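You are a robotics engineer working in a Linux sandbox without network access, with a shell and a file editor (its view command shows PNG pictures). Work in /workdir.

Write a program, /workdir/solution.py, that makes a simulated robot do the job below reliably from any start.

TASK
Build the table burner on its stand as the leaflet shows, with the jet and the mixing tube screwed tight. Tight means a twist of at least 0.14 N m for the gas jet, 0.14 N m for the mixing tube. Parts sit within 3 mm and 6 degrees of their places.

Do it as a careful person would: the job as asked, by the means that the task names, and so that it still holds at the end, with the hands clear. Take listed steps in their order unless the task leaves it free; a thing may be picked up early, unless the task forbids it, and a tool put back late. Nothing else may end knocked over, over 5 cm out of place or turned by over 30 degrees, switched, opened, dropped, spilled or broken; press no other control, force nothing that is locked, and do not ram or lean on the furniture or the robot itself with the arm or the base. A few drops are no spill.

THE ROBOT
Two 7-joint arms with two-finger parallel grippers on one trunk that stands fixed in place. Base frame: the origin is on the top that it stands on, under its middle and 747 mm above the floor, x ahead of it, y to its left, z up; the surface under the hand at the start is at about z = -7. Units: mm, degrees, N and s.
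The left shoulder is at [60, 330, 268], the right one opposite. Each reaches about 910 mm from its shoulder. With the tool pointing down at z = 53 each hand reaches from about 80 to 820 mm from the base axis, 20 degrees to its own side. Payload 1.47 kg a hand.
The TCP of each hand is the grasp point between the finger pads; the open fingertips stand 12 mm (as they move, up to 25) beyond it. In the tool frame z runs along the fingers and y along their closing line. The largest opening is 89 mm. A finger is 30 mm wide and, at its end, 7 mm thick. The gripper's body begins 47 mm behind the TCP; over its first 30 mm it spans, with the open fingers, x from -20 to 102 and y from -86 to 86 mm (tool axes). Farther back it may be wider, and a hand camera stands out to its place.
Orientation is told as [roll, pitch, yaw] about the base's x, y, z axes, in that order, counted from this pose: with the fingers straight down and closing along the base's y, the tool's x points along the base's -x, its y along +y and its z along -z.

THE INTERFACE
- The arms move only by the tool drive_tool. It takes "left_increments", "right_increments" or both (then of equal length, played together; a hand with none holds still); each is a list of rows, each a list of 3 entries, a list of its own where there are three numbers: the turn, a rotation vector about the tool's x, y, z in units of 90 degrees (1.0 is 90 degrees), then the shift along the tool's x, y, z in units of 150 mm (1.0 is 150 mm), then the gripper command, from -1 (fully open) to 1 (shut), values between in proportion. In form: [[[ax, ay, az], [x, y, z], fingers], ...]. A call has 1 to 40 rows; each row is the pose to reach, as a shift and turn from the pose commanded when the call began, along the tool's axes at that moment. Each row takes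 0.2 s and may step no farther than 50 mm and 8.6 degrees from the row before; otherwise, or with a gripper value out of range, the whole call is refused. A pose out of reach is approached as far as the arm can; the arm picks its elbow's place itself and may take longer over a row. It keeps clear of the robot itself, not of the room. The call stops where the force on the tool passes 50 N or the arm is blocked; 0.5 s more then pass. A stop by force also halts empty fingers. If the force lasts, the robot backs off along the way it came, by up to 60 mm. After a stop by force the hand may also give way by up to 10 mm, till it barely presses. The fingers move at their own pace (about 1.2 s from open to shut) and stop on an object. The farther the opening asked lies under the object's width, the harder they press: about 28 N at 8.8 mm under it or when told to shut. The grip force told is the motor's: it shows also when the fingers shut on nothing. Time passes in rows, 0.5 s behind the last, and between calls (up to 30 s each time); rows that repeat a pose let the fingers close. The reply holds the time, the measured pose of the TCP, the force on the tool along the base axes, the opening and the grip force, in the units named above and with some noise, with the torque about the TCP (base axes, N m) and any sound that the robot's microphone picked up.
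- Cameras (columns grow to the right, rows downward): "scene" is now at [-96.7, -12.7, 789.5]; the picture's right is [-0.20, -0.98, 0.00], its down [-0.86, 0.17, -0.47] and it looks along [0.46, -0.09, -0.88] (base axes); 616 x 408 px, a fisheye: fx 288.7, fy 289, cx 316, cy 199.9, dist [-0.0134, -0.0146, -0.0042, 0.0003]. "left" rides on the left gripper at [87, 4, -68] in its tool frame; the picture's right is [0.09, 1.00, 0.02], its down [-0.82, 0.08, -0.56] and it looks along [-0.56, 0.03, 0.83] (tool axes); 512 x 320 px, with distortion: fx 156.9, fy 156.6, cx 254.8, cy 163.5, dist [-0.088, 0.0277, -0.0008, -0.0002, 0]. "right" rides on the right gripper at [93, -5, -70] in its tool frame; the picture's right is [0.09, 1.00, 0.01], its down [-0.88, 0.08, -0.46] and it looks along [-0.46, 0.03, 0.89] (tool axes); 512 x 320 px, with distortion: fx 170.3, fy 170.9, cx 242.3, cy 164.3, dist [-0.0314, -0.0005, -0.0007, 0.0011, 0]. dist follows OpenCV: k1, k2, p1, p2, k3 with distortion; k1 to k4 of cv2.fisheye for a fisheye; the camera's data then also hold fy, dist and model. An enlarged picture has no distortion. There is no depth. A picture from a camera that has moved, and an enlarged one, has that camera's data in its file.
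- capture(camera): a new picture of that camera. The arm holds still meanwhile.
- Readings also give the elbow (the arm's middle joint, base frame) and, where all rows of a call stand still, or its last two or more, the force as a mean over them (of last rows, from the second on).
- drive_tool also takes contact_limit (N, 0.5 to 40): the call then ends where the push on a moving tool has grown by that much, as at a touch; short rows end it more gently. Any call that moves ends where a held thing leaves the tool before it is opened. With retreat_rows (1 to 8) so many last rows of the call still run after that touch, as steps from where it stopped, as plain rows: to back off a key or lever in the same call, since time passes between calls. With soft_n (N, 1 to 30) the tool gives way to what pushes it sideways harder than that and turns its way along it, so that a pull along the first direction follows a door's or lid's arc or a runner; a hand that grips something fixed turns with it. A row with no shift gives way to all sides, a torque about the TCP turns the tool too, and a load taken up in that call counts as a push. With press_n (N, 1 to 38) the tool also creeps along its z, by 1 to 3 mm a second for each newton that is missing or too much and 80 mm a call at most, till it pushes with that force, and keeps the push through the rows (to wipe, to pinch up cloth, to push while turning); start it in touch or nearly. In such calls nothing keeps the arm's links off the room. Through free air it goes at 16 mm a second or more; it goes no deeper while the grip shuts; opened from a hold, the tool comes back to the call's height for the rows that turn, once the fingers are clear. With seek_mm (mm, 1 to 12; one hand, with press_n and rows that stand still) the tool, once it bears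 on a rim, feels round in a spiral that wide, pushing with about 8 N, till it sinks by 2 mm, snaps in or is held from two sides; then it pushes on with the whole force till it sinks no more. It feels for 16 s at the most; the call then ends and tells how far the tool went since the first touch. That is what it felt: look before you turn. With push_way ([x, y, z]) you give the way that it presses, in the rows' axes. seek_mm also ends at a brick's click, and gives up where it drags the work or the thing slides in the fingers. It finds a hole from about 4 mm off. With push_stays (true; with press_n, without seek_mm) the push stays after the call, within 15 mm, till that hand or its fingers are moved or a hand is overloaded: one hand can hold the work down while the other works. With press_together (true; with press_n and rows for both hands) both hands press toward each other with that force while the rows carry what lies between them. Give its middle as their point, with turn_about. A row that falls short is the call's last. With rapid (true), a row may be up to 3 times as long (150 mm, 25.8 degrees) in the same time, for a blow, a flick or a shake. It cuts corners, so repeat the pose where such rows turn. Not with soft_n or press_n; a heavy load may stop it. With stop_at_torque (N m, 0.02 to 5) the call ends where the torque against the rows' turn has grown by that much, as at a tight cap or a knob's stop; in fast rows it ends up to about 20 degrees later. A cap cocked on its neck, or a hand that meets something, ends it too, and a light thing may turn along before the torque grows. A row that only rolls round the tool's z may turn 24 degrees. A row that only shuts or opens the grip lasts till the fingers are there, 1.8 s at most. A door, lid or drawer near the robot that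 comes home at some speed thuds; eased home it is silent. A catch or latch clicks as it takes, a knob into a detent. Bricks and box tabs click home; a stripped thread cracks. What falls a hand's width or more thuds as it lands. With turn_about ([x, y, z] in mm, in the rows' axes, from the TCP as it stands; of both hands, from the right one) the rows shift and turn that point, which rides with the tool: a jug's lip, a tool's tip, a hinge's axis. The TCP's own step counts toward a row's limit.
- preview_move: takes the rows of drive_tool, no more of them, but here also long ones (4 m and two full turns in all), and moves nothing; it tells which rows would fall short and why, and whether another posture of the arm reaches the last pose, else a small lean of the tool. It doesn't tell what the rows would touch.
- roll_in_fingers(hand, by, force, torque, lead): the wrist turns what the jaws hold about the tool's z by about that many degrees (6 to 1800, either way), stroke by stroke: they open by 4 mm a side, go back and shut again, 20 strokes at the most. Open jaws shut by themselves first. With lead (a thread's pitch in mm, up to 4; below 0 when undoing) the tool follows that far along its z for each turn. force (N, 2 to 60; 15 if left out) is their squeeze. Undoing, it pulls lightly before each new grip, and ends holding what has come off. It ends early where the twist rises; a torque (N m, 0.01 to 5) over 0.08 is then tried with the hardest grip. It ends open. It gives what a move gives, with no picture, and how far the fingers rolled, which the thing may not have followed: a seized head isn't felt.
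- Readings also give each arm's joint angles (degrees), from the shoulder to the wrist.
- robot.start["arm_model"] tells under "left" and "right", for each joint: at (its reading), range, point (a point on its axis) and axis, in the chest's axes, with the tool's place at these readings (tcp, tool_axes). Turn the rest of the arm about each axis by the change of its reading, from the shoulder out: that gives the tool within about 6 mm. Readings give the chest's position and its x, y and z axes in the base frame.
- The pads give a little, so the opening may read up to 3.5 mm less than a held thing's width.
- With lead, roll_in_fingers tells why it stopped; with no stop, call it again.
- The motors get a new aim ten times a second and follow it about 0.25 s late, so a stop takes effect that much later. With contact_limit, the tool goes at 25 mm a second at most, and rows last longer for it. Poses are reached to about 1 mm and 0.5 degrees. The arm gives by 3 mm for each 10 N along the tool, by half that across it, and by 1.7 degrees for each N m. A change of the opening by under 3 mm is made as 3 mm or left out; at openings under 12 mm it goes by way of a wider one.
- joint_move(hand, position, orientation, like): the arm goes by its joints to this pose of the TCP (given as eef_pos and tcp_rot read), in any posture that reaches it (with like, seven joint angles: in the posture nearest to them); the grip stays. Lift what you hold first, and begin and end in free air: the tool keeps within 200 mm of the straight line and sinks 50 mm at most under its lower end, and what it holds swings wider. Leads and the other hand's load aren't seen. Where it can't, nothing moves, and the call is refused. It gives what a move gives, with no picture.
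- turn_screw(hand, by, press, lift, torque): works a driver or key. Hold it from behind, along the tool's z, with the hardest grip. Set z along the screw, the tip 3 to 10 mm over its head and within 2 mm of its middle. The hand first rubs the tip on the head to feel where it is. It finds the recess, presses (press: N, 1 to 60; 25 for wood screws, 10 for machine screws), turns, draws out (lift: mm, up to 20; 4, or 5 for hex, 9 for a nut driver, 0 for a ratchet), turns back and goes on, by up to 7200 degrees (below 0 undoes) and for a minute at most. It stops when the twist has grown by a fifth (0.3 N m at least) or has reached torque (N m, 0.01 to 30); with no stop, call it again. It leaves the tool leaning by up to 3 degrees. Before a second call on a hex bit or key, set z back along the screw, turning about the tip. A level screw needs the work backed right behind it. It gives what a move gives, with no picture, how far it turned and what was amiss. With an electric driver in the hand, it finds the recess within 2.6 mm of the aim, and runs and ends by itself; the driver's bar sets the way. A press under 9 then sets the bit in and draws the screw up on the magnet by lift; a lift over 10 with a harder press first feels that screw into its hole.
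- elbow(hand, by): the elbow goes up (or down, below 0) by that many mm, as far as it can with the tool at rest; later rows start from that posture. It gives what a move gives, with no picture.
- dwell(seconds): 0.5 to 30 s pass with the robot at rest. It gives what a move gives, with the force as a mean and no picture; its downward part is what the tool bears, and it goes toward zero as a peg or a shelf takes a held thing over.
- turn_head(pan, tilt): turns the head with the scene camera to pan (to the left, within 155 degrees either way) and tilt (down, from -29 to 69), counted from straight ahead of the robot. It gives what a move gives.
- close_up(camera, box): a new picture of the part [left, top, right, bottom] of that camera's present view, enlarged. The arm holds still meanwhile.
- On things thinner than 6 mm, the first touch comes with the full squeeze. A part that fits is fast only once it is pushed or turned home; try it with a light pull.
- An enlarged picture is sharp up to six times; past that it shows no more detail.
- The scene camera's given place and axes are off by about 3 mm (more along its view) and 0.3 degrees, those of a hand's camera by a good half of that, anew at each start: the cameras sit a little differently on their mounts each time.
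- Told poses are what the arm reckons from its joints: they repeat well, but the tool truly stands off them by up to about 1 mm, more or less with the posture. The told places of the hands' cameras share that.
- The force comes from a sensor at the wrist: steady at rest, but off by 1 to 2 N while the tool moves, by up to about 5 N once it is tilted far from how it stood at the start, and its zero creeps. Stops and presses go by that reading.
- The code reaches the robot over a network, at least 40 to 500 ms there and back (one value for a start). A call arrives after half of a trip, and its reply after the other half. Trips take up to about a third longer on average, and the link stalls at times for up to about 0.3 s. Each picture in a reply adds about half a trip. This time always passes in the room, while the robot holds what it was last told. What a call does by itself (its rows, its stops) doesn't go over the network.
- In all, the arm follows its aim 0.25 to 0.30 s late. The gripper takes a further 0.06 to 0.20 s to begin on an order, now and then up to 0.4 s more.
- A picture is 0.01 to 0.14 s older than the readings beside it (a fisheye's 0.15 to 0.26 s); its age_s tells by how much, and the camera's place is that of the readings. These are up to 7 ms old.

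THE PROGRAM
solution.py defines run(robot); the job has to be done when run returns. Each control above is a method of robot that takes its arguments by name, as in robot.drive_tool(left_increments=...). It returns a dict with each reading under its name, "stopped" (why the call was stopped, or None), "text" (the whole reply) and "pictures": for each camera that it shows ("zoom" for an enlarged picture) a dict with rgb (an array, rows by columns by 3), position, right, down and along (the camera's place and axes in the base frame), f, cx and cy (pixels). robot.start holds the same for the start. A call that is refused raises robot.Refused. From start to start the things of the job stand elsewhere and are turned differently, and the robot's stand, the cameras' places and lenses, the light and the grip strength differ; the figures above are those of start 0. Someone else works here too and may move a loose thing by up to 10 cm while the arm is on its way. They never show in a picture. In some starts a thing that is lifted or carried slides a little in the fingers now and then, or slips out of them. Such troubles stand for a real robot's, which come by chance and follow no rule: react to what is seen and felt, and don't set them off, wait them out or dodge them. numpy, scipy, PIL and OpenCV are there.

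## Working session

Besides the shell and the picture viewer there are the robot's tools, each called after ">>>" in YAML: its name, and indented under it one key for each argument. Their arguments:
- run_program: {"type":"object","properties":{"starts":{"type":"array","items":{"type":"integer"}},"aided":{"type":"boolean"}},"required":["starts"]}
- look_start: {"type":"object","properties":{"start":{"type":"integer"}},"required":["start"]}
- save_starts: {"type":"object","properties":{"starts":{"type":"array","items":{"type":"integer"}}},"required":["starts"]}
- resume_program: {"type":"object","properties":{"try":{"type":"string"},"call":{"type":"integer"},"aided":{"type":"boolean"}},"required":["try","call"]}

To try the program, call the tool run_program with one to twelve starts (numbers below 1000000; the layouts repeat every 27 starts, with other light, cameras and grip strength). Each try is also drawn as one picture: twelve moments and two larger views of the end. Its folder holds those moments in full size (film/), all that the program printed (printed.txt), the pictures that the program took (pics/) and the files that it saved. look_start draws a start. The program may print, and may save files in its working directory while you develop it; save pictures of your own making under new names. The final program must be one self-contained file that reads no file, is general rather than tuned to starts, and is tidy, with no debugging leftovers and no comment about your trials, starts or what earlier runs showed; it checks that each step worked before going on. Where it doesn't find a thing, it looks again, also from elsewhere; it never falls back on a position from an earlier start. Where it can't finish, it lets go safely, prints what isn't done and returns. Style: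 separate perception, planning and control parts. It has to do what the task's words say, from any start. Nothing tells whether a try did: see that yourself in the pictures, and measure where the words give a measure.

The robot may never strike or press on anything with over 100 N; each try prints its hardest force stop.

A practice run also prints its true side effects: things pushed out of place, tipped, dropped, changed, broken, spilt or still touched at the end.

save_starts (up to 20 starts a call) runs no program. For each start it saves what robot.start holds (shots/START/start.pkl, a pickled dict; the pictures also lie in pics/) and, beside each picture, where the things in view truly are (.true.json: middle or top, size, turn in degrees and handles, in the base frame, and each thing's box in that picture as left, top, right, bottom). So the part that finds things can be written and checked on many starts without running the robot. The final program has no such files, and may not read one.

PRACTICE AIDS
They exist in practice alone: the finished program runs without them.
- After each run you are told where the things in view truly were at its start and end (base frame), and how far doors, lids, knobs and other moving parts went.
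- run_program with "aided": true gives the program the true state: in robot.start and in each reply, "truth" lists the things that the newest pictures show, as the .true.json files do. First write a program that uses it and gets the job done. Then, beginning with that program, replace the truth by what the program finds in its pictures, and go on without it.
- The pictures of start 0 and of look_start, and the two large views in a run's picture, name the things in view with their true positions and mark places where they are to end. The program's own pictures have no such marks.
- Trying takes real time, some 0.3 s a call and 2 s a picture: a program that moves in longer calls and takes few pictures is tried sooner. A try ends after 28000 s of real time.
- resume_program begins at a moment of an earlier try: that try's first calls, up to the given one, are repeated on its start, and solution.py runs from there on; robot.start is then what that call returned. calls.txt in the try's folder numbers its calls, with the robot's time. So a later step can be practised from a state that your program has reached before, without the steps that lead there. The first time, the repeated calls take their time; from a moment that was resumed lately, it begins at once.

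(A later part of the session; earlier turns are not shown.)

```bash
cd /workdir && ls dev dev/src runs && wc -l dev/src/* dev/debug.py && cat dev/build.sh && cat dev/src/10_head.py dev/src/20_catalog.py
```

```text
dev:
base.py
build.sh
dbg.py
debug.py
fitprof.py
gt.pkl
kin.py
mont.py
o0.txt
o1.txt
prof0.py
sol.py
sor.py
src
sv.py
t1.py
t2.py
t3.py
t4.py
t5.py
util.py

dev/src:
10_head.py
20_catalog.py
30_perception.py
35_survey.py
40_planning.py
50_control.py
60_job.py

runs:
003_start0
004_start0
005_start0
006_start0
007_start0
008_start0
009_start25
010_start25
011_start0
011_start1
011_start10
011_start11
011_start13
011_start3
011_start4
011_start5
011_start6
011_start7
011_start8
011_start9
012_start42
012_start43
012_start45
012_start46
012_start47
012_start49
012_start50
012_start51
012_start52
012_start53
013_start2
  103 dev/src/10_head.py
   56 dev/src/20_catalog.py
  302 dev/src/30_perception.py
  147 dev/src/35_survey.py
  391 dev/src/40_planning.py
  110 dev/src/50_control.py
  224 dev/src/60_job.py
   71 dev/debug.py
 1404 total
#!/bin/bash
cd /workdir/dev; cat src/[0-9]*.py > sol.py
if [ "$1" = dev ]; then cat sol.py debug.py > ../solution.py; elif [ "$1" = final ]; then cp sol.py ../solution.py; fi
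python3 -c "import sol"
"""Builds the table burner on its stand.

The file has five parts: the catalog of what is known about the parts, perception (pictures to
poses), planning (poses to collision-free arm postures), control (postures to robot calls) and
the job, which ties them together. Lengths are in mm and angles in degrees.
"""
import functools
import itertools
import math
from dataclasses import dataclass, field, replace

import cv2
import numpy as np
from scipy.spatial.transform import Rotation

UP = np.array([0.0, 0.0, 1.0])
SIDES = ("left", "right")


class Setback(Exception):
    """A step did not work out; it may be tried again."""


class NoWay(Setback):
    """A move cannot be made, and nothing has moved."""


def unit(vectors):
    vectors = np.asarray(vectors, float)
    return vectors / np.maximum(np.linalg.norm(vectors, axis=-1, keepdims=True), 1e-12)


def direction(azimuth, tilt=90.0):
    """The unit vector that leans from the vertical by tilt toward an azimuth."""
    azimuth, tilt = math.radians(azimuth), math.radians(tilt)
    return np.array([math.cos(azimuth) * math.sin(tilt), math.sin(azimuth) * math.sin(tilt), math.cos(tilt)])


def angle_between(first, second):
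    return math.degrees(math.acos(np.clip(unit(first) @ unit(second), -1, 1)))


def turn_about(axis, angle):
    return Rotation.from_rotvec(unit(axis) * angle, degrees=True).as_matrix()


def grid_around(centre, reach, step):
    """Points of a level square grid."""
    ticks = step * np.arange(-round(reach / step), round(reach / step) + 1)
    x, y = np.meshgrid(ticks, ticks)
    return centre + np.c_[x.ravel(), y.ravel(), np.zeros(x.size)]


@dataclass(frozen=True, eq=False)
class Frame:
    """A rigid pose. A part's frame has its origin in the middle of the foot and z along the axis."""
    origin: np.ndarray
    axes: np.ndarray = field(default_factory=lambda: np.eye(3))

    @classmethod
    def along(cls, origin, axis, toward=(0.6, 0.5, 0.4)):
        """The frame with z along axis, and x as near to toward as that allows."""
        axis = unit(axis)
        across = unit(np.cross(axis, toward))
        return cls(np.asarray(origin, float), np.c_[np.cross(across, axis), across, axis])

    @property
    def axis(self):
        return self.axes[:, 2]

    def __matmul__(self, other):
        return Frame(self.to_world(other.origin), self.axes @ other.axes)

    def inverse(self):
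        return Frame(-self.origin @ self.axes, self.axes.T)

    def to_world(self, points):
        return self.origin + points @ self.axes.T

    def to_local(self, points):
        return (points - self.origin) @ self.axes

    def at(self, height):
        return self.origin + height * self.axis

    def shifted(self, shift):
        return Frame(self.origin + shift, self.axes)

    def distance_to(self, other):
        return float(np.linalg.norm(other.origin - self.origin))

    def turn_to(self, other):
        """The rotation vector, in this frame's axes, that leads to the other frame."""
        return Rotation.from_matrix(self.axes.T @ other.axes).as_rotvec(degrees=True)

    def angle_to(self, other):
        return float(np.linalg.norm(self.turn_to(other)))

    def toward(self, other, share):
        turn = Rotation.from_rotvec(share * self.turn_to(other), degrees=True).as_matrix()
        return Frame(self.origin + share * (other.origin - self.origin), self.axes @ turn)


# ----------------------------------------------------------------------------------------------
# Catalog: the parts at their nominal size. The true size is measured and applied as a scale.
# ----------------------------------------------------------------------------------------------

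@dataclass(frozen=True, eq=False)
class Part:
    name: str
    tint: tuple             # log red/green, blue/green and brightness, against the table
    outline: tuple          # closed (radius, height) section of the solid of revolution
    tilts: tuple = ()       # tilts, other than upright, at which it can lie on the table or a board's edge
    bands: tuple = ()       # (radius, from height, to height) of the walls to hold; the first is for fitting
    host: "Part" = None     # the part whose top it has to meet first
    seat: float = 0.0       # height of its foot over the stand's foot, once it is home
    threaded: bool = False
    reversible: bool = False


BRASS, STEEL, COPPER, GLASS = (0.26, -0.6, -0.35), (0.01, 0.0, 0.27), (0.42, -0.3, -0.35), (-0.08, 0.0, -0.1)
CLAY, WHITE, WOOD, IRON = (0.1, -0.1, 0.38), (0.03, -0.01, 0.3), (0.28, -0.3, -0.25), (0.01, 0.06, -0.23)

STAND = Part("burner stand", IRON,
             ((0, 0), (60.5, 0), (62, 2), (62, 11), (59, 14), (50, 15), (48, 17), (22, 19), (14, 24), (14, 26),
              (11, 28), (11, 40), (13, 41), (13, 44), (5, 44), (5, 51), (4, 52), (0, 52)))
JET = Part("gas jet", STEEL,
           ((5, 0), (12.2, 0), (13, 0.8), (13, 12.2), (12.2, 13), (6, 13), (6, 20), (5, 21), (0, 21), (0, 10),
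            (5, 10)),
           tilts=(90, 132), bands=((13, 2.5, 12),), host=STAND, seat=44, threaded=True)
TUBE = Part("mixing tube", BRASS,
            ((6, 0), (14.2, 0), (15, 0.8), (15, 10.2), (14.2, 11), (11, 11), (11, 31), (8, 35), (8, 62.2),
             (7.2, 63), (6.3, 63)),
            tilts=(98, 80, 110), bands=((11, 14, 31), (8, 36, 62), (15, 1, 10)), host=JET, seat=57, threaded=True)
SHUTTER = Part("air shutter", COPPER,
               ((11.4, 0), (14.3, 0), (14.3, 15), (14.8, 15.5), (14.8, 19.4), (14.3, 20), (11.4, 20)),
               tilts=(90,), bands=((14.7, 10, 20),), host=TUBE, seat=68)
GALLERY = Part("pierced gallery", BRASS,
               ((8.4, 0), (11.5, 0), (11.5, 13), (27.8, 15.5), (27.8, 31.5), (29, 34), (27, 34), (25.4, 31),
                (25.4, 18), (11.5, 18), (11.5, 36), (10, 36), (9, 34.8)),
               tilts=(86, 45, 180), bands=((28.9, 17, 34),), host=TUBE, seat=108)
HEAD = Part("clay burner head", CLAY,
            ((0, 0), (8, 0), (8.5, 0.7), (8.5, 10), (11, 10), (11, 24.7), (10, 26), (0, 26)),
            tilts=(90, 180), bands=((11, 12.5, 25),), host=GALLERY, seat=134)
MANTLE = Part("tall mantle", WHITE,
              ((11.5, 0), (15, 0), (15, 13), (13.5, 13), (13, 24.5), (11, 35.5), (8.6, 45.6), (0, 52), (0, 47),
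               (11.5, 13)),
              tilts=(100,), bands=((15, 2.5, 13),), host=HEAD, seat=144)
CHIMNEY = Part("glass chimney", GLASS, ((22.3, 0), (24.8, 0), (24.8, 110), (22.3, 110)),
               tilts=(90,), bands=((24.8, 70, 108),), host=GALLERY, seat=126, reversible=True)
PEG = Part("board peg", WOOD, ((0, 0), (7.5, 0), (7.5, 11), (0, 11)))
RING = Part("board ring", WOOD, ((10, 0), (17, 0), (17, 8), (10, 8)))

BUILD_ORDER = (JET, TUBE, SHUTTER, GALLERY, HEAD, MANTLE, CHIMNEY)
BOARD_SIDE, BOARD_HEIGHT = 200.0, 10.0
LEAFLET_DEPTH, LEAFLET_HEIGHT = 0.458, 0.633        # as shares of its width
THREAD_PITCH = 1.5
```

```bash
cd /workdir && cat dev/src/30_perception.py dev/src/35_survey.py
```

```text
# ----------------------------------------------------------------------------------------------
# Perception: the edges that a solid of revolution would show are matched with a picture's edges.
# ----------------------------------------------------------------------------------------------

class Solid:
    """A part at its true size."""

    def __init__(self, part, scale):
        self.corners = scale * np.array(part.outline, float)
        self.sides = np.roll(self.corners, -1, 0) - self.corners
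        ways = unit(self.sides)
        self.sharp = (np.sum(ways * np.roll(ways, 1, 0), 1) < 0.94) & (self.corners[:, 0] > 0)
        self.radius, self.length = self.corners.max(0)
        self.opaque = part.tint is not GLASS
        self.faint_edge = 0.025 if self.opaque else 0.012

    def middle(self, pose):
        return pose.at(self.length / 2)

    def centred(self, middle, axis):
        return Frame.along(middle - axis * self.length / 2, axis)

    def depth_under_middle(self, axis):
        """How far the lowest point lies under the middle of the axis."""
        radii, heights = self.corners.T
        return float(np.max(radii * np.hypot(axis[0], axis[1]) - (heights - self.length / 2) * axis[2]))

    def distance(self, pose, points):
        """How far each point is from its surface; bores and hollows count as filled."""
        local = pose.to_local(points)
        radial, height = np.hypot(local[..., :1], local[..., 1:2]), local[..., 2:]
        outer = self.sides[:, 1] > 0.9
        starts, ends = self.corners[outer], (self.corners + self.sides)[outer]
        sideways = radial - np.maximum(starts[:, 0], ends[:, 0])
        lengthwise = np.maximum(starts[:, 1] - height, height - ends[:, 1])
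        outside = np.hypot(np.maximum(sideways, 0), np.maximum(lengthwise, 0))
        return np.min(outside + np.minimum(np.maximum(sideways, lengthwise), 0), axis=-1)

    def hides(self, pose, points, eye):
        """Which points it hides from the eye: their rays are cut with the cone of each side."""
        corners, sides, points = self.corners, self.sides, pose.to_local(points)
        rays = unit(pose.to_local(eye) - points)
        rise = np.where(abs(sides[:, 1]) < 1e-3, 1e-3, sides[:, 1])
        slope = sides[:, 0] / rise
        radius, growth = corners[:, 0] + slope * (points[:, 2:] - corners[:, 1]), slope * rays[:, 2:]
        a = np.sum(rays[:, :2] ** 2, 1, keepdims=True) - growth ** 2
        b = np.sum(points[:, :2] * rays[:, :2], 1, keepdims=True) - radius * growth
        c = np.sum(points[:, :2] ** 2, 1, keepdims=True) - radius ** 2
        square = b * b - a * c
        travel = (np.multiply.outer((-1, 1), np.sqrt(np.maximum(square, 0))) - b) / (a + 1e-15)
        share = (points[:, 2:] + travel * rays[:, 2:] - corners[:, 1]) / rise
        return self.opaque & np.any((square >= 0) & (travel > 0.3) & (share >= 0) & (share <= 1), axis=(0, 2))

    def edges(self, pose, eye, step, screens=()):
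        """Points on the rims and silhouettes that the eye sees past the screens, and the edges' directions."""
        facing = Frame.along(pose.origin, pose.axis, eye - pose.origin)
        eye_out, _, eye_up = facing.to_local(eye)
        rims = self.corners[self.sharp]
        rim, share = spread_evenly(np.clip(2 * np.pi * rims[:, 0] / step, 8, 160))
        round_angle = 2 * np.pi * share

        walls = (abs(self.sides[:, 1]) > 1.5) & (2 * self.corners[:, 0] + self.sides[:, 0] > 0)
        starts, sides = self.corners[walls], self.sides[walls]
        grazing = (starts[:, 0] + (eye_up - starts[:, 1]) * sides[:, 0] / sides[:, 1]) / max(eye_out, 1e-6)
        wall, share = spread_evenly(np.ceil(2 * np.hypot(*sides.T) / step) * (abs(grazing) < 1))
        on_wall, wall_angle = starts[wall] + share[:, None] * sides[wall], np.arccos(grazing[wall])

        section, angle = np.r_[rims[rim], on_wall, on_wall], np.r_[round_angle, wall_angle, -wall_angle]
        lengthwise = np.r_[np.zeros((len(rim), 2)), sides[wall], sides[wall]]
        around = np.arange(len(angle)) < len(rim)
        cos, sin = np.cos(angle), np.sin(angle)
        points = facing.to_world(np.c_[section[:, 0] * cos, section[:, 0] * sin, section[:, 1]])
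        ways = np.c_[lengthwise[:, 0] * cos - around * sin, lengthwise[:, 0] * sin + around * cos, lengthwise[:, 1]]
        ways = unit(ways) @ facing.axes.T

        foreshortening = np.linalg.norm(np.cross(ways, unit(points - eye)), axis=1)
        evenly = np.diff(np.floor(np.cumsum(foreshortening)), prepend=0) > 0
        points, ways = points[evenly], ways[evenly]
        seen = ~np.any([solid.hides(place, points, eye) for solid, place in ((self, pose), *screens)], axis=0)
        return points[seen], ways[seen]


def spread_evenly(counts):
    """For so many samples on each item: the item's index and the share along it, for every sample."""
    counts = counts.astype(int)
    items = np.repeat(np.arange(len(counts)), counts)
    return items, (np.arange(len(items)) - (np.cumsum(counts) - counts)[items] + 0.5) / counts[items]


class View:
    """An undistorted picture, its camera's pose and its field of oriented edges."""
    BINS = 12               # edge directions told apart in a scan

    def __init__(self, picture, correction=Frame(np.zeros(3))):
        self.rgb = picture["rgb"]
        self.camera = camera_frame(picture) @ correction
        self.eye = self.camera.origin
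        self.focal, self.centre = picture["f"], np.array([picture["cx"], picture["cy"]])
        self.size = np.array(self.rgb.shape[1::-1])
        smooth = cv2.GaussianBlur(self.rgb.astype(np.float32), (0, 0), 0.8)
        level = 32 * (cv2.GaussianBlur(smooth, (0, 0), 6) + 40)
        dx, dy = cv2.Scharr(smooth, -1, 1, 0) / level, cv2.Scharr(smooth, -1, 0, 1) / level
        doubled = np.dstack([(dx * dx - dy * dy).mean(2), 2 * (dx * dy).mean(2)])
        contrast = np.sqrt(np.linalg.norm(doubled, axis=2)) + 1e-6
        self.field = doubled / contrast[..., None]
        self.ridges = contrast * (contrast > 0.8 * cv2.dilate(contrast, np.ones((3, 3))))
        self._attention, self._widened = 1.0, {}

    def project(self, points):
        local = self.camera.to_local(points)
        return self.centre + self.focal * local[..., :2] / np.maximum(local[..., 2:], 1)

    def cast(self, pixels, height):
        """Where the rays through pixels meet a level plane."""
        rays = np.c_[(pixels - self.centre) / self.focal, np.ones(len(pixels))] @ self.camera.axes.T
        return self.eye + rays * (height - self.eye[2]) / rays[:, 2:]

    def shows(self, points):
        pixels = self.project(points)
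        return np.all((pixels > 2) & (pixels < self.size - 3), axis=-1)

    def index(self, points, shifts=None):
        """The rows and columns of the points' pixels; with shifts, one line of them for each shift."""
        local = np.float32(self.camera.to_local(points).T)
        if shifts is not None:
            local = local[:, None] + np.float32(shifts @ self.camera.axes).T[..., None]
        gain = np.float32(self.focal) / np.maximum(local[2], 1)
        return tuple(np.clip(local[k] * gain + np.float32(self.centre[k] + 0.5), 0, int(self.size[k]) - 1).astype(int)
                     for k in (1, 0))

    def pixel_size(self, point):
        return self.camera.to_local(point)[2] / self.focal

    def normals(self, points, ways):
        return unit((self.project(points + 0.01 * ways) - self.project(points))[:, ::-1] * (1, -1))

    def attend(self, weights):
        """Sets how much the edge at each pixel counts in scans."""
        self._attention, self._widened = weights, {}

    def widened_edges(self, radius, faint):
        """For each edge direction, the strength of the best such edge within radius pixels."""
        if (radius, faint) not in self._widened:
            ways = unit(self.field).astype(np.float32)
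            strength = self._attention * edge_strength(self.ridges, faint)
            kernel = cv2.getStructuringElement(cv2.MORPH_ELLIPSE, (2 * radius + 1,) * 2)
            layers = []
            for angle in 2 * np.pi * np.arange(self.BINS) / self.BINS:
                aligned = ways @ np.float32([np.cos(angle), np.sin(angle)])
                layer = cv2.dilate(strength * np.clip(4 * aligned - 2.7, 0, 1), kernel)
                layers.append(np.pad((255 * layer[1:-1, 1:-1]).astype(np.uint8), 1))
            self._widened[radius, faint] = np.stack(layers)
        return self._widened[radius, faint]

    def nearest_edges(self, pixels, normals, spread, faint):
        """The offset along each normal to the likeliest parallel edge, and a weight for that edge."""
        reach = math.ceil(2.5 * spread) + 1
        offsets = np.arange(-reach, reach + 0.1, 0.5)
        probes = (pixels[:, None] + offsets[:, None] * normals[:, None]).astype(np.float32)
        found = cv2.remap(self.field, probes, None, cv2.INTER_CUBIC)
        x, y = normals[:, :1], normals[:, 1:]
        aligned = found[..., 0] * (x * x - y * y) + found[..., 1] * 2 * x * y
        before, here, after = aligned[:, :-2], aligned[:, 1:-1], aligned[:, 2:]
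        peak = (here > before) & (here >= after) & (here > 0.7 * np.linalg.norm(found[:, 1:-1], axis=2))
        places = offsets[1:-1] + peak * 0.25 * (after - before) / np.maximum(2 * here - before - after, 1e-6)
        weights = peak * edge_strength(here, faint) * np.exp(-0.25 * (places / spread) ** 2)
        best = np.arange(len(pixels)), weights.argmax(1)
        return places[best], weights[best]

    def tints(self):
        """Log red/green, blue/green and brightness of each pixel, against the picture's prevailing colour."""
        logs = np.log(cv2.GaussianBlur(self.rgb.astype(np.float32), (0, 0), 1.5) + 4)
        red, green, blue = logs.transpose(2, 0, 1)
        tints = np.dstack([red - green, blue - green, green])
        covered = self.rgb.any(2)
        return (tints - np.median(tints[covered], axis=0)) * covered[..., None]


def edge_strength(contrast, faint):
    """Maps the relative change of brightness per pixel to 0..1; a faint edge counts half."""
    return contrast ** 2 / (contrast ** 2 + faint ** 2)


def direction_bins(normals):
    """Each edge's direction bin, and weights that keep one direction from ruling a score."""
    bins = np.rint(np.arctan2(normals[:, 1], normals[:, 0]) / np.pi * View.BINS).astype(int) % View.BINS
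    weights = 1 / (np.bincount(bins)[bins] + len(bins) / View.BINS)
    return bins, weights / weights.sum()


def camera_frame(picture):
    axes = np.c_[picture["right"], picture["down"], picture["along"]]
    return Frame(np.array(picture["position"], float), Rotation.from_matrix(axes).as_matrix())


def stitch(pictures):
    """Joins enlarged pictures that one camera took from one place."""
    focal = max(picture["f"] for picture in pictures)
    corners = np.array([(np.array(corner) - (picture["cx"], picture["cy"])) * focal / picture["f"]
                        for picture in pictures for corner in ((0, 0), picture["rgb"].shape[1::-1])])
    centre, size = -corners.min(0), tuple(int(extent) for extent in np.ptp(corners, axis=0))
    total = 0
    for picture in pictures:
        gain = focal / picture["f"]
        warp = np.c_[gain * np.eye(2), centre - gain * np.array([picture["cx"], picture["cy"]])]
        weight = np.outer(*(np.bartlett(count + 2)[1:-1] for count in picture["rgb"].shape[:2]))[..., None]
        layers = np.dstack([picture["rgb"] * weight, weight]).astype(np.float32)
        total = total + cv2.warpAffine(layers, warp, size, flags=cv2.INTER_CUBIC)
    rgb = np.clip(total[..., :3] / np.maximum(total[..., 3:], 1e-9), 0, 255)
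    return dict(pictures[0], rgb=rgb, f=focal, cx=centre[0], cy=centre[1])


@dataclass
class Sighting:
    pose: Frame
    score: float            # mean strength of the picture's edges along the expected ones, 0 to 1


def fit(view, solid, pose, slack, screens=()):
    """Moves pose until the solid's edges lie on the picture's.

    slack is how far the pose may plausibly be off: sideways, in height and in tilt.
    """
    stiffness = np.array([slack[0], slack[0], slack[1]] + [math.radians(slack[2])] * 3) ** -2.0
    start, change, score = pose, np.zeros(6), 0.0
    for spread in (1.5, 1.5, 1.0, 1.0, 0.7, 0.7, 0.5, 0.5, 0.4, 0.3):
        middle = solid.middle(pose)
        points, ways = solid.edges(pose, view.eye, 1.5, screens)
        shown = view.shows(points)
        if shown.sum() < max(20, len(shown) / 2):
            return Sighting(pose, 0.0)
        points, normals = points[shown], view.normals(points, ways)[shown]
        reach = max(spread / view.pixel_size(middle), 0.6)
        offsets, weights = view.nearest_edges(view.project(points), normals, reach, solid.faint_edge)
        local = view.camera.to_local(points)
        across = np.c_[normals, -np.sum(normals * local[:, :2], 1) / local[:, 2]] @ view.camera.axes.T
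        rows = np.c_[across, np.cross(points - middle, across)] * (weights / spread)[:, None]
        misses = offsets * local[:, 2] / view.focal * weights / spread
        change += np.linalg.solve(rows.T @ rows + np.diag(stiffness), rows.T @ misses - stiffness * change)
        pose = solid.centred(solid.middle(start) + change[:3], Rotation.from_rotvec(change[3:]).apply(start.axis))
        score = float(weights @ direction_bins(normals)[1])
    return Sighting(pose, score)


def scan(view, solid, axis, middles, step, screens=()):
    """The best two of many neighbouring places, step apart, by a rough edge score."""
    centre = middles.mean(0)
    points, ways = solid.edges(solid.centred(centre, axis), view.eye, solid.radius / 4, screens)
    bins, weights = direction_bins(view.normals(points, ways))
    layers = view.widened_edges(max(1, round(0.4 * step / view.pixel_size(centre))), solid.faint_edge)
    scores = layers[(bins, *view.index(points, middles - centre))] @ np.float32(weights / 255)
    return [(float(scores[k]), middles[k], axis) for k in np.argsort(-scores)[:2]]


def shortlist(solid, scanned, count):
    return [solid.centred(middle, axis) for _, middle, axis in sorted(scanned, key=lambda hit: -hit[0])[:count]]


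def is_standing(pose):
    return abs(pose.axis[2]) > math.cos(math.radians(6))


def locate(view, solid, guess, reach, slack, screens=()):
    """Finds the solid near a guess. reach is how far to search: across the view, along it and in tilt."""
    step = 2.0
    sight = Frame.along(solid.middle(guess), solid.middle(guess) - view.eye)
    layers = [sight.to_world(grid_around(depth * UP, reach[0], step))
              for depth in np.linspace(-reach[1], reach[1], 2 * round(reach[1] / 5) + 1)]
    axes = [unit(guess.axes @ (np.radians(lean) + UP)) for lean in grid_around(np.zeros(3), reach[2], 6)]
    scanned = [hit for layer in layers for axis in axes for hit in scan(view, solid, axis, layer, step, screens)]
    return best_of(fit(view, solid, pose, slack, screens) for pose in shortlist(solid, scanned, 5))


def best_of(sightings):
    return max(sightings, key=lambda sighting: sighting.score)


def calibrate(cameras, sights):
    """Solves for a hand camera's mounting error from several looks at one thing.

    sights are the thing's places in the cameras' told frames, as found with its nominal size.
    Returns the thing's place, its scale, the correction of the camera and the worst miss.
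    """
    rows, values = [np.diag(1 / np.r_[[1e3] * 3, 0.1, [1.5] * 3, [0.003] * 3])], [np.r_[0, 0, 0, 10, np.zeros(6)]]
    for camera, sight in zip(cameras, sights):
        weight = np.diag([4.0, 4.0, 2.0]) @ Frame.along(sight, sight).axes.T
        rows.append(weight @ np.c_[camera.axes.T, -sight, -np.eye(3), np.cross(np.eye(3), sight)])
        values.append(weight @ camera.axes.T @ camera.origin)
    solution = np.linalg.lstsq(np.concatenate(rows), np.concatenate(values), rcond=None)[0]
    miss = max(np.linalg.norm(row @ solution - value) / 4 for row, value in zip(rows[1:], values[1:]))
    return solution[:3], solution[3], Frame(solution[4:7], Rotation.from_rotvec(solution[7:]).as_matrix()), miss


def likeness(tints, part):
    """How well each tint suits the part's material, 0 to 1."""
    if part.tint is GLASS:
        return np.clip(-tints[..., 0] / 0.025, 0, 1)
    tint = np.float32(part.tint)
    leeway = np.float32([0.07, 0.08, 0.3]) + np.float32([0.15, 0.3, 0.5]) * np.hypot(*tint[:2])
    return np.exp(-0.5 * np.sum(((tints - tint) / leeway) ** 2, -1))


@dataclass
class Slab:
    """A rectangular footprint on the table; x of its frame points away from the robot."""
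    frame: Frame
    depth: float
    width: float

    def outside_by(self, points):
        local = self.frame.to_local(points)
        return np.maximum(abs(local[..., 0]) - self.depth / 2, abs(local[..., 1]) - self.width / 2)


class Bench:
    """What is known about the workplace."""

    def __init__(self):
        self.scale, self.table = 1.0, -5.0
        self.boards, self.leaflet = [], None
        self.poses = {}

    def solid(self, part):
        return Solid(part, self.scale)

    def middle(self, part):
        return self.solid(part).middle(self.poses[part])

    def others(self, *parts):
        """The solids and poses of all things but these."""
        return [(self.solid(other), pose) for other, pose in self.poses.items() if other not in parts]

    def ground(self, points):
        """The height of the table or board under each point."""
        on_board = np.zeros(points.shape[:-1], bool)
        for board in self.boards:
            on_board |= board.outside_by(points) < 0
        return self.table + on_board * BOARD_HEIGHT * self.scale


class Survey:
    """Finds things in a view of the whole table or a large part of it."""
    REGION = ((40, 680), (-660, 660))
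    STEP, TILE, SHORTLIST = 2.5, 80.0, 18
    LEAST, SURE = 0.28, 0.42        # scores

    def __init__(self, view, bench):
        self.view, self.bench, self.tints = view, bench, view.tints()
        x, y = np.meshgrid(*(np.arange(low, high, self.STEP) for low, high in self.REGION))
        spots = np.c_[x.ravel(), y.ravel(), np.full(x.size, bench.table)]
        self.spots = spots[view.shows(spots)]
        self.pixel = view.pixel_size(self.spots.mean(0))
        self.unexplained = np.ones(view.ridges.shape, np.float32)

    def _patches(self, mask, height):
        """The convex outlines, on a level plane, of the mask's large patches; largest first."""
        kernel = np.ones((round(14 / self.pixel) | 1,) * 2, np.uint8)
        mask = cv2.medianBlur(mask.astype(np.uint8), 5)
        mask = cv2.morphologyEx(cv2.morphologyEx(mask, cv2.MORPH_CLOSE, kernel), cv2.MORPH_OPEN, kernel)
        contours, _ = cv2.findContours(mask, cv2.RETR_EXTERNAL, cv2.CHAIN_APPROX_SIMPLE)
        return [self.view.cast(cv2.approxPolyDP(cv2.convexHull(contour), 6, True)[:, 0], height)
                for contour in sorted(contours, key=cv2.contourArea, reverse=True)
                if cv2.contourArea(contour) * self.pixel ** 2 > 100 ** 2]

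    def boards(self):
        felt = (self.tints[..., 1] - self.tints[..., 0] > 0.15) & (self.tints[..., 2] < 0)
        side, found = BOARD_SIDE * self.bench.scale, []
        for outline in self._patches(felt, self.bench.table + BOARD_HEIGHT):
            centre, size, angle = cv2.minAreaRect(outline[:, :2].astype(np.float32))
            if 0.6 * side < min(size) and max(size) < 1.4 * side:
                found.append(Slab(Frame(np.r_[centre, self.bench.table], turn_about(UP, angle)), side, side))
        return found

    def leaflet(self):
        """The leaflet's footprint, from the lower edge of its bright sheet at the back of the table."""
        back = self.spots[(self.spots[:, 0] > self.REGION[0][1] - 120) & (abs(self.spots[:, 1]) < 200)]
        paper = np.percentile(self.tints[self.view.index(back)][:, 2], 75)
        for outline in self._patches(self.tints[..., 2] > 0.7 * paper, self.bench.table):
            spans = np.roll(outline, -1, 0) - outline
            middles = outline + spans / 2
            for k in np.flatnonzero(middles[:, 0] < outline[:, 0].mean()):
                width = np.linalg.norm(spans[k])
                if 250 < width < 550 and abs(spans[k, 1]) > 0.9 * width and middles[k, 0] > 300:
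                    away = unit(np.cross(spans[k], UP)) * np.sign(spans[k, 1])
                    front = Frame.along(middles[k], UP, away)
                    corners = front.to_local(outline)
                    ends = corners[corners[:, 0] < 25, 1]
                    width = np.ptp(ends)
                    centre = front.to_world(np.array([LEAFLET_DEPTH * width, ends.min() + ends.max(), 0]) / 2)
                    return Slab(Frame(centre, front.axes), LEAFLET_DEPTH * width, width)
        return None

    def account_for(self, part, pose):
        """Takes a found thing's edges out of later searches."""
        points, _ = self.bench.solid(part).edges(pose, self.view.eye, 3.0)
        cv2.fillConvexPoly(self.unexplained, cv2.convexHull(np.int32(self.view.project(points) + 0.5)), 0)

    def _likely_spots(self, solid, suited, count):
        """The places round which the picture has the most edges on suited pixels."""
        window = (round(2.4 * solid.radius / self.pixel) | 1,) * 2
        evidence = cv2.blur(edge_strength(self.view.ridges, solid.faint_edge) * suited, window)
        spots = self.spots[self.bench.leaflet.outside_by(self.spots) > 0]
        spots[:, 2] = self.bench.ground(spots)
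        strengths = evidence[self.view.index(spots + UP * min(solid.radius, solid.length / 2))]
        return spots[np.argsort(-strengths)[:count]]

    def check(self, part, pose):
        """Fits the part from a pose, and scores it by its edges and its colour."""
        solid = self.bench.solid(part)
        sighting = fit(self.view, solid, pose, (5, 0.5, 0.1 if is_standing(pose) else 8))
        middle = solid.middle(sighting.pose)
        points, _ = solid.edges(sighting.pose, self.view.eye, 2.0)
        tint = np.median(self.tints[self.view.index(middle + 0.85 * (points - middle))], axis=0)
        return Sighting(sighting.pose, sighting.score * float(0.5 + 0.5 * likeness(tint, part)))

    def sightings(self, part, tilts):
        """The best matches for the part at any of the tilts."""
        solid = self.bench.solid(part)
        turns = round(solid.length * 0.5) + 18
        axes = [direction(360 * k / turns, tilt) for tilt in tilts for k in range(turns if tilt % 180 else 1)]
        suited = np.float32(likeness(self.tints, part)) * self.unexplained
        self.view.attend(cv2.dilate(np.minimum(0.3 * self.unexplained + 1.5 * suited, 1), np.ones((3, 3))))
        spots = self._likely_spots(solid, suited, 4000 if solid.opaque and len(axes) > 1 else 20000)
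        tiles = np.floor(spots[:, :2] / self.TILE) @ (1, 1000)
        scanned = []
        for tile in np.unique(tiles):
            hits = [hit for axis in axes for hit in
                    scan(self.view, solid, axis, spots[tiles == tile] + UP * solid.depth_under_middle(axis), self.STEP)]
            scanned += sorted(hits, key=lambda hit: -hit[0])[:self.SHORTLIST // 3]
        return [self.check(part, pose) for pose in shortlist(solid, scanned, self.SHORTLIST)]

    def find(self, part):
        """The likeliest pose of the part, or None. A thing that is still in its last place is not searched for."""
        known = self.bench.poses.get(part)
        if known:
            again = self.check(part, known)
            if again.score > self.SURE and again.pose.distance_to(known) < 6:
                self.account_for(part, again.pose)
                return known
        found = self.sightings(part, (0,))
        if part.tilts and best_of(found).score < 0.6:
            found += [Sighting(lying.pose, 0.9 * lying.score) for lying in self.sightings(part, part.tilts)]
        best = best_of(found)
        if best.score < self.LEAST:
            return None
        self.account_for(part, best.pose)
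        return best.pose
```

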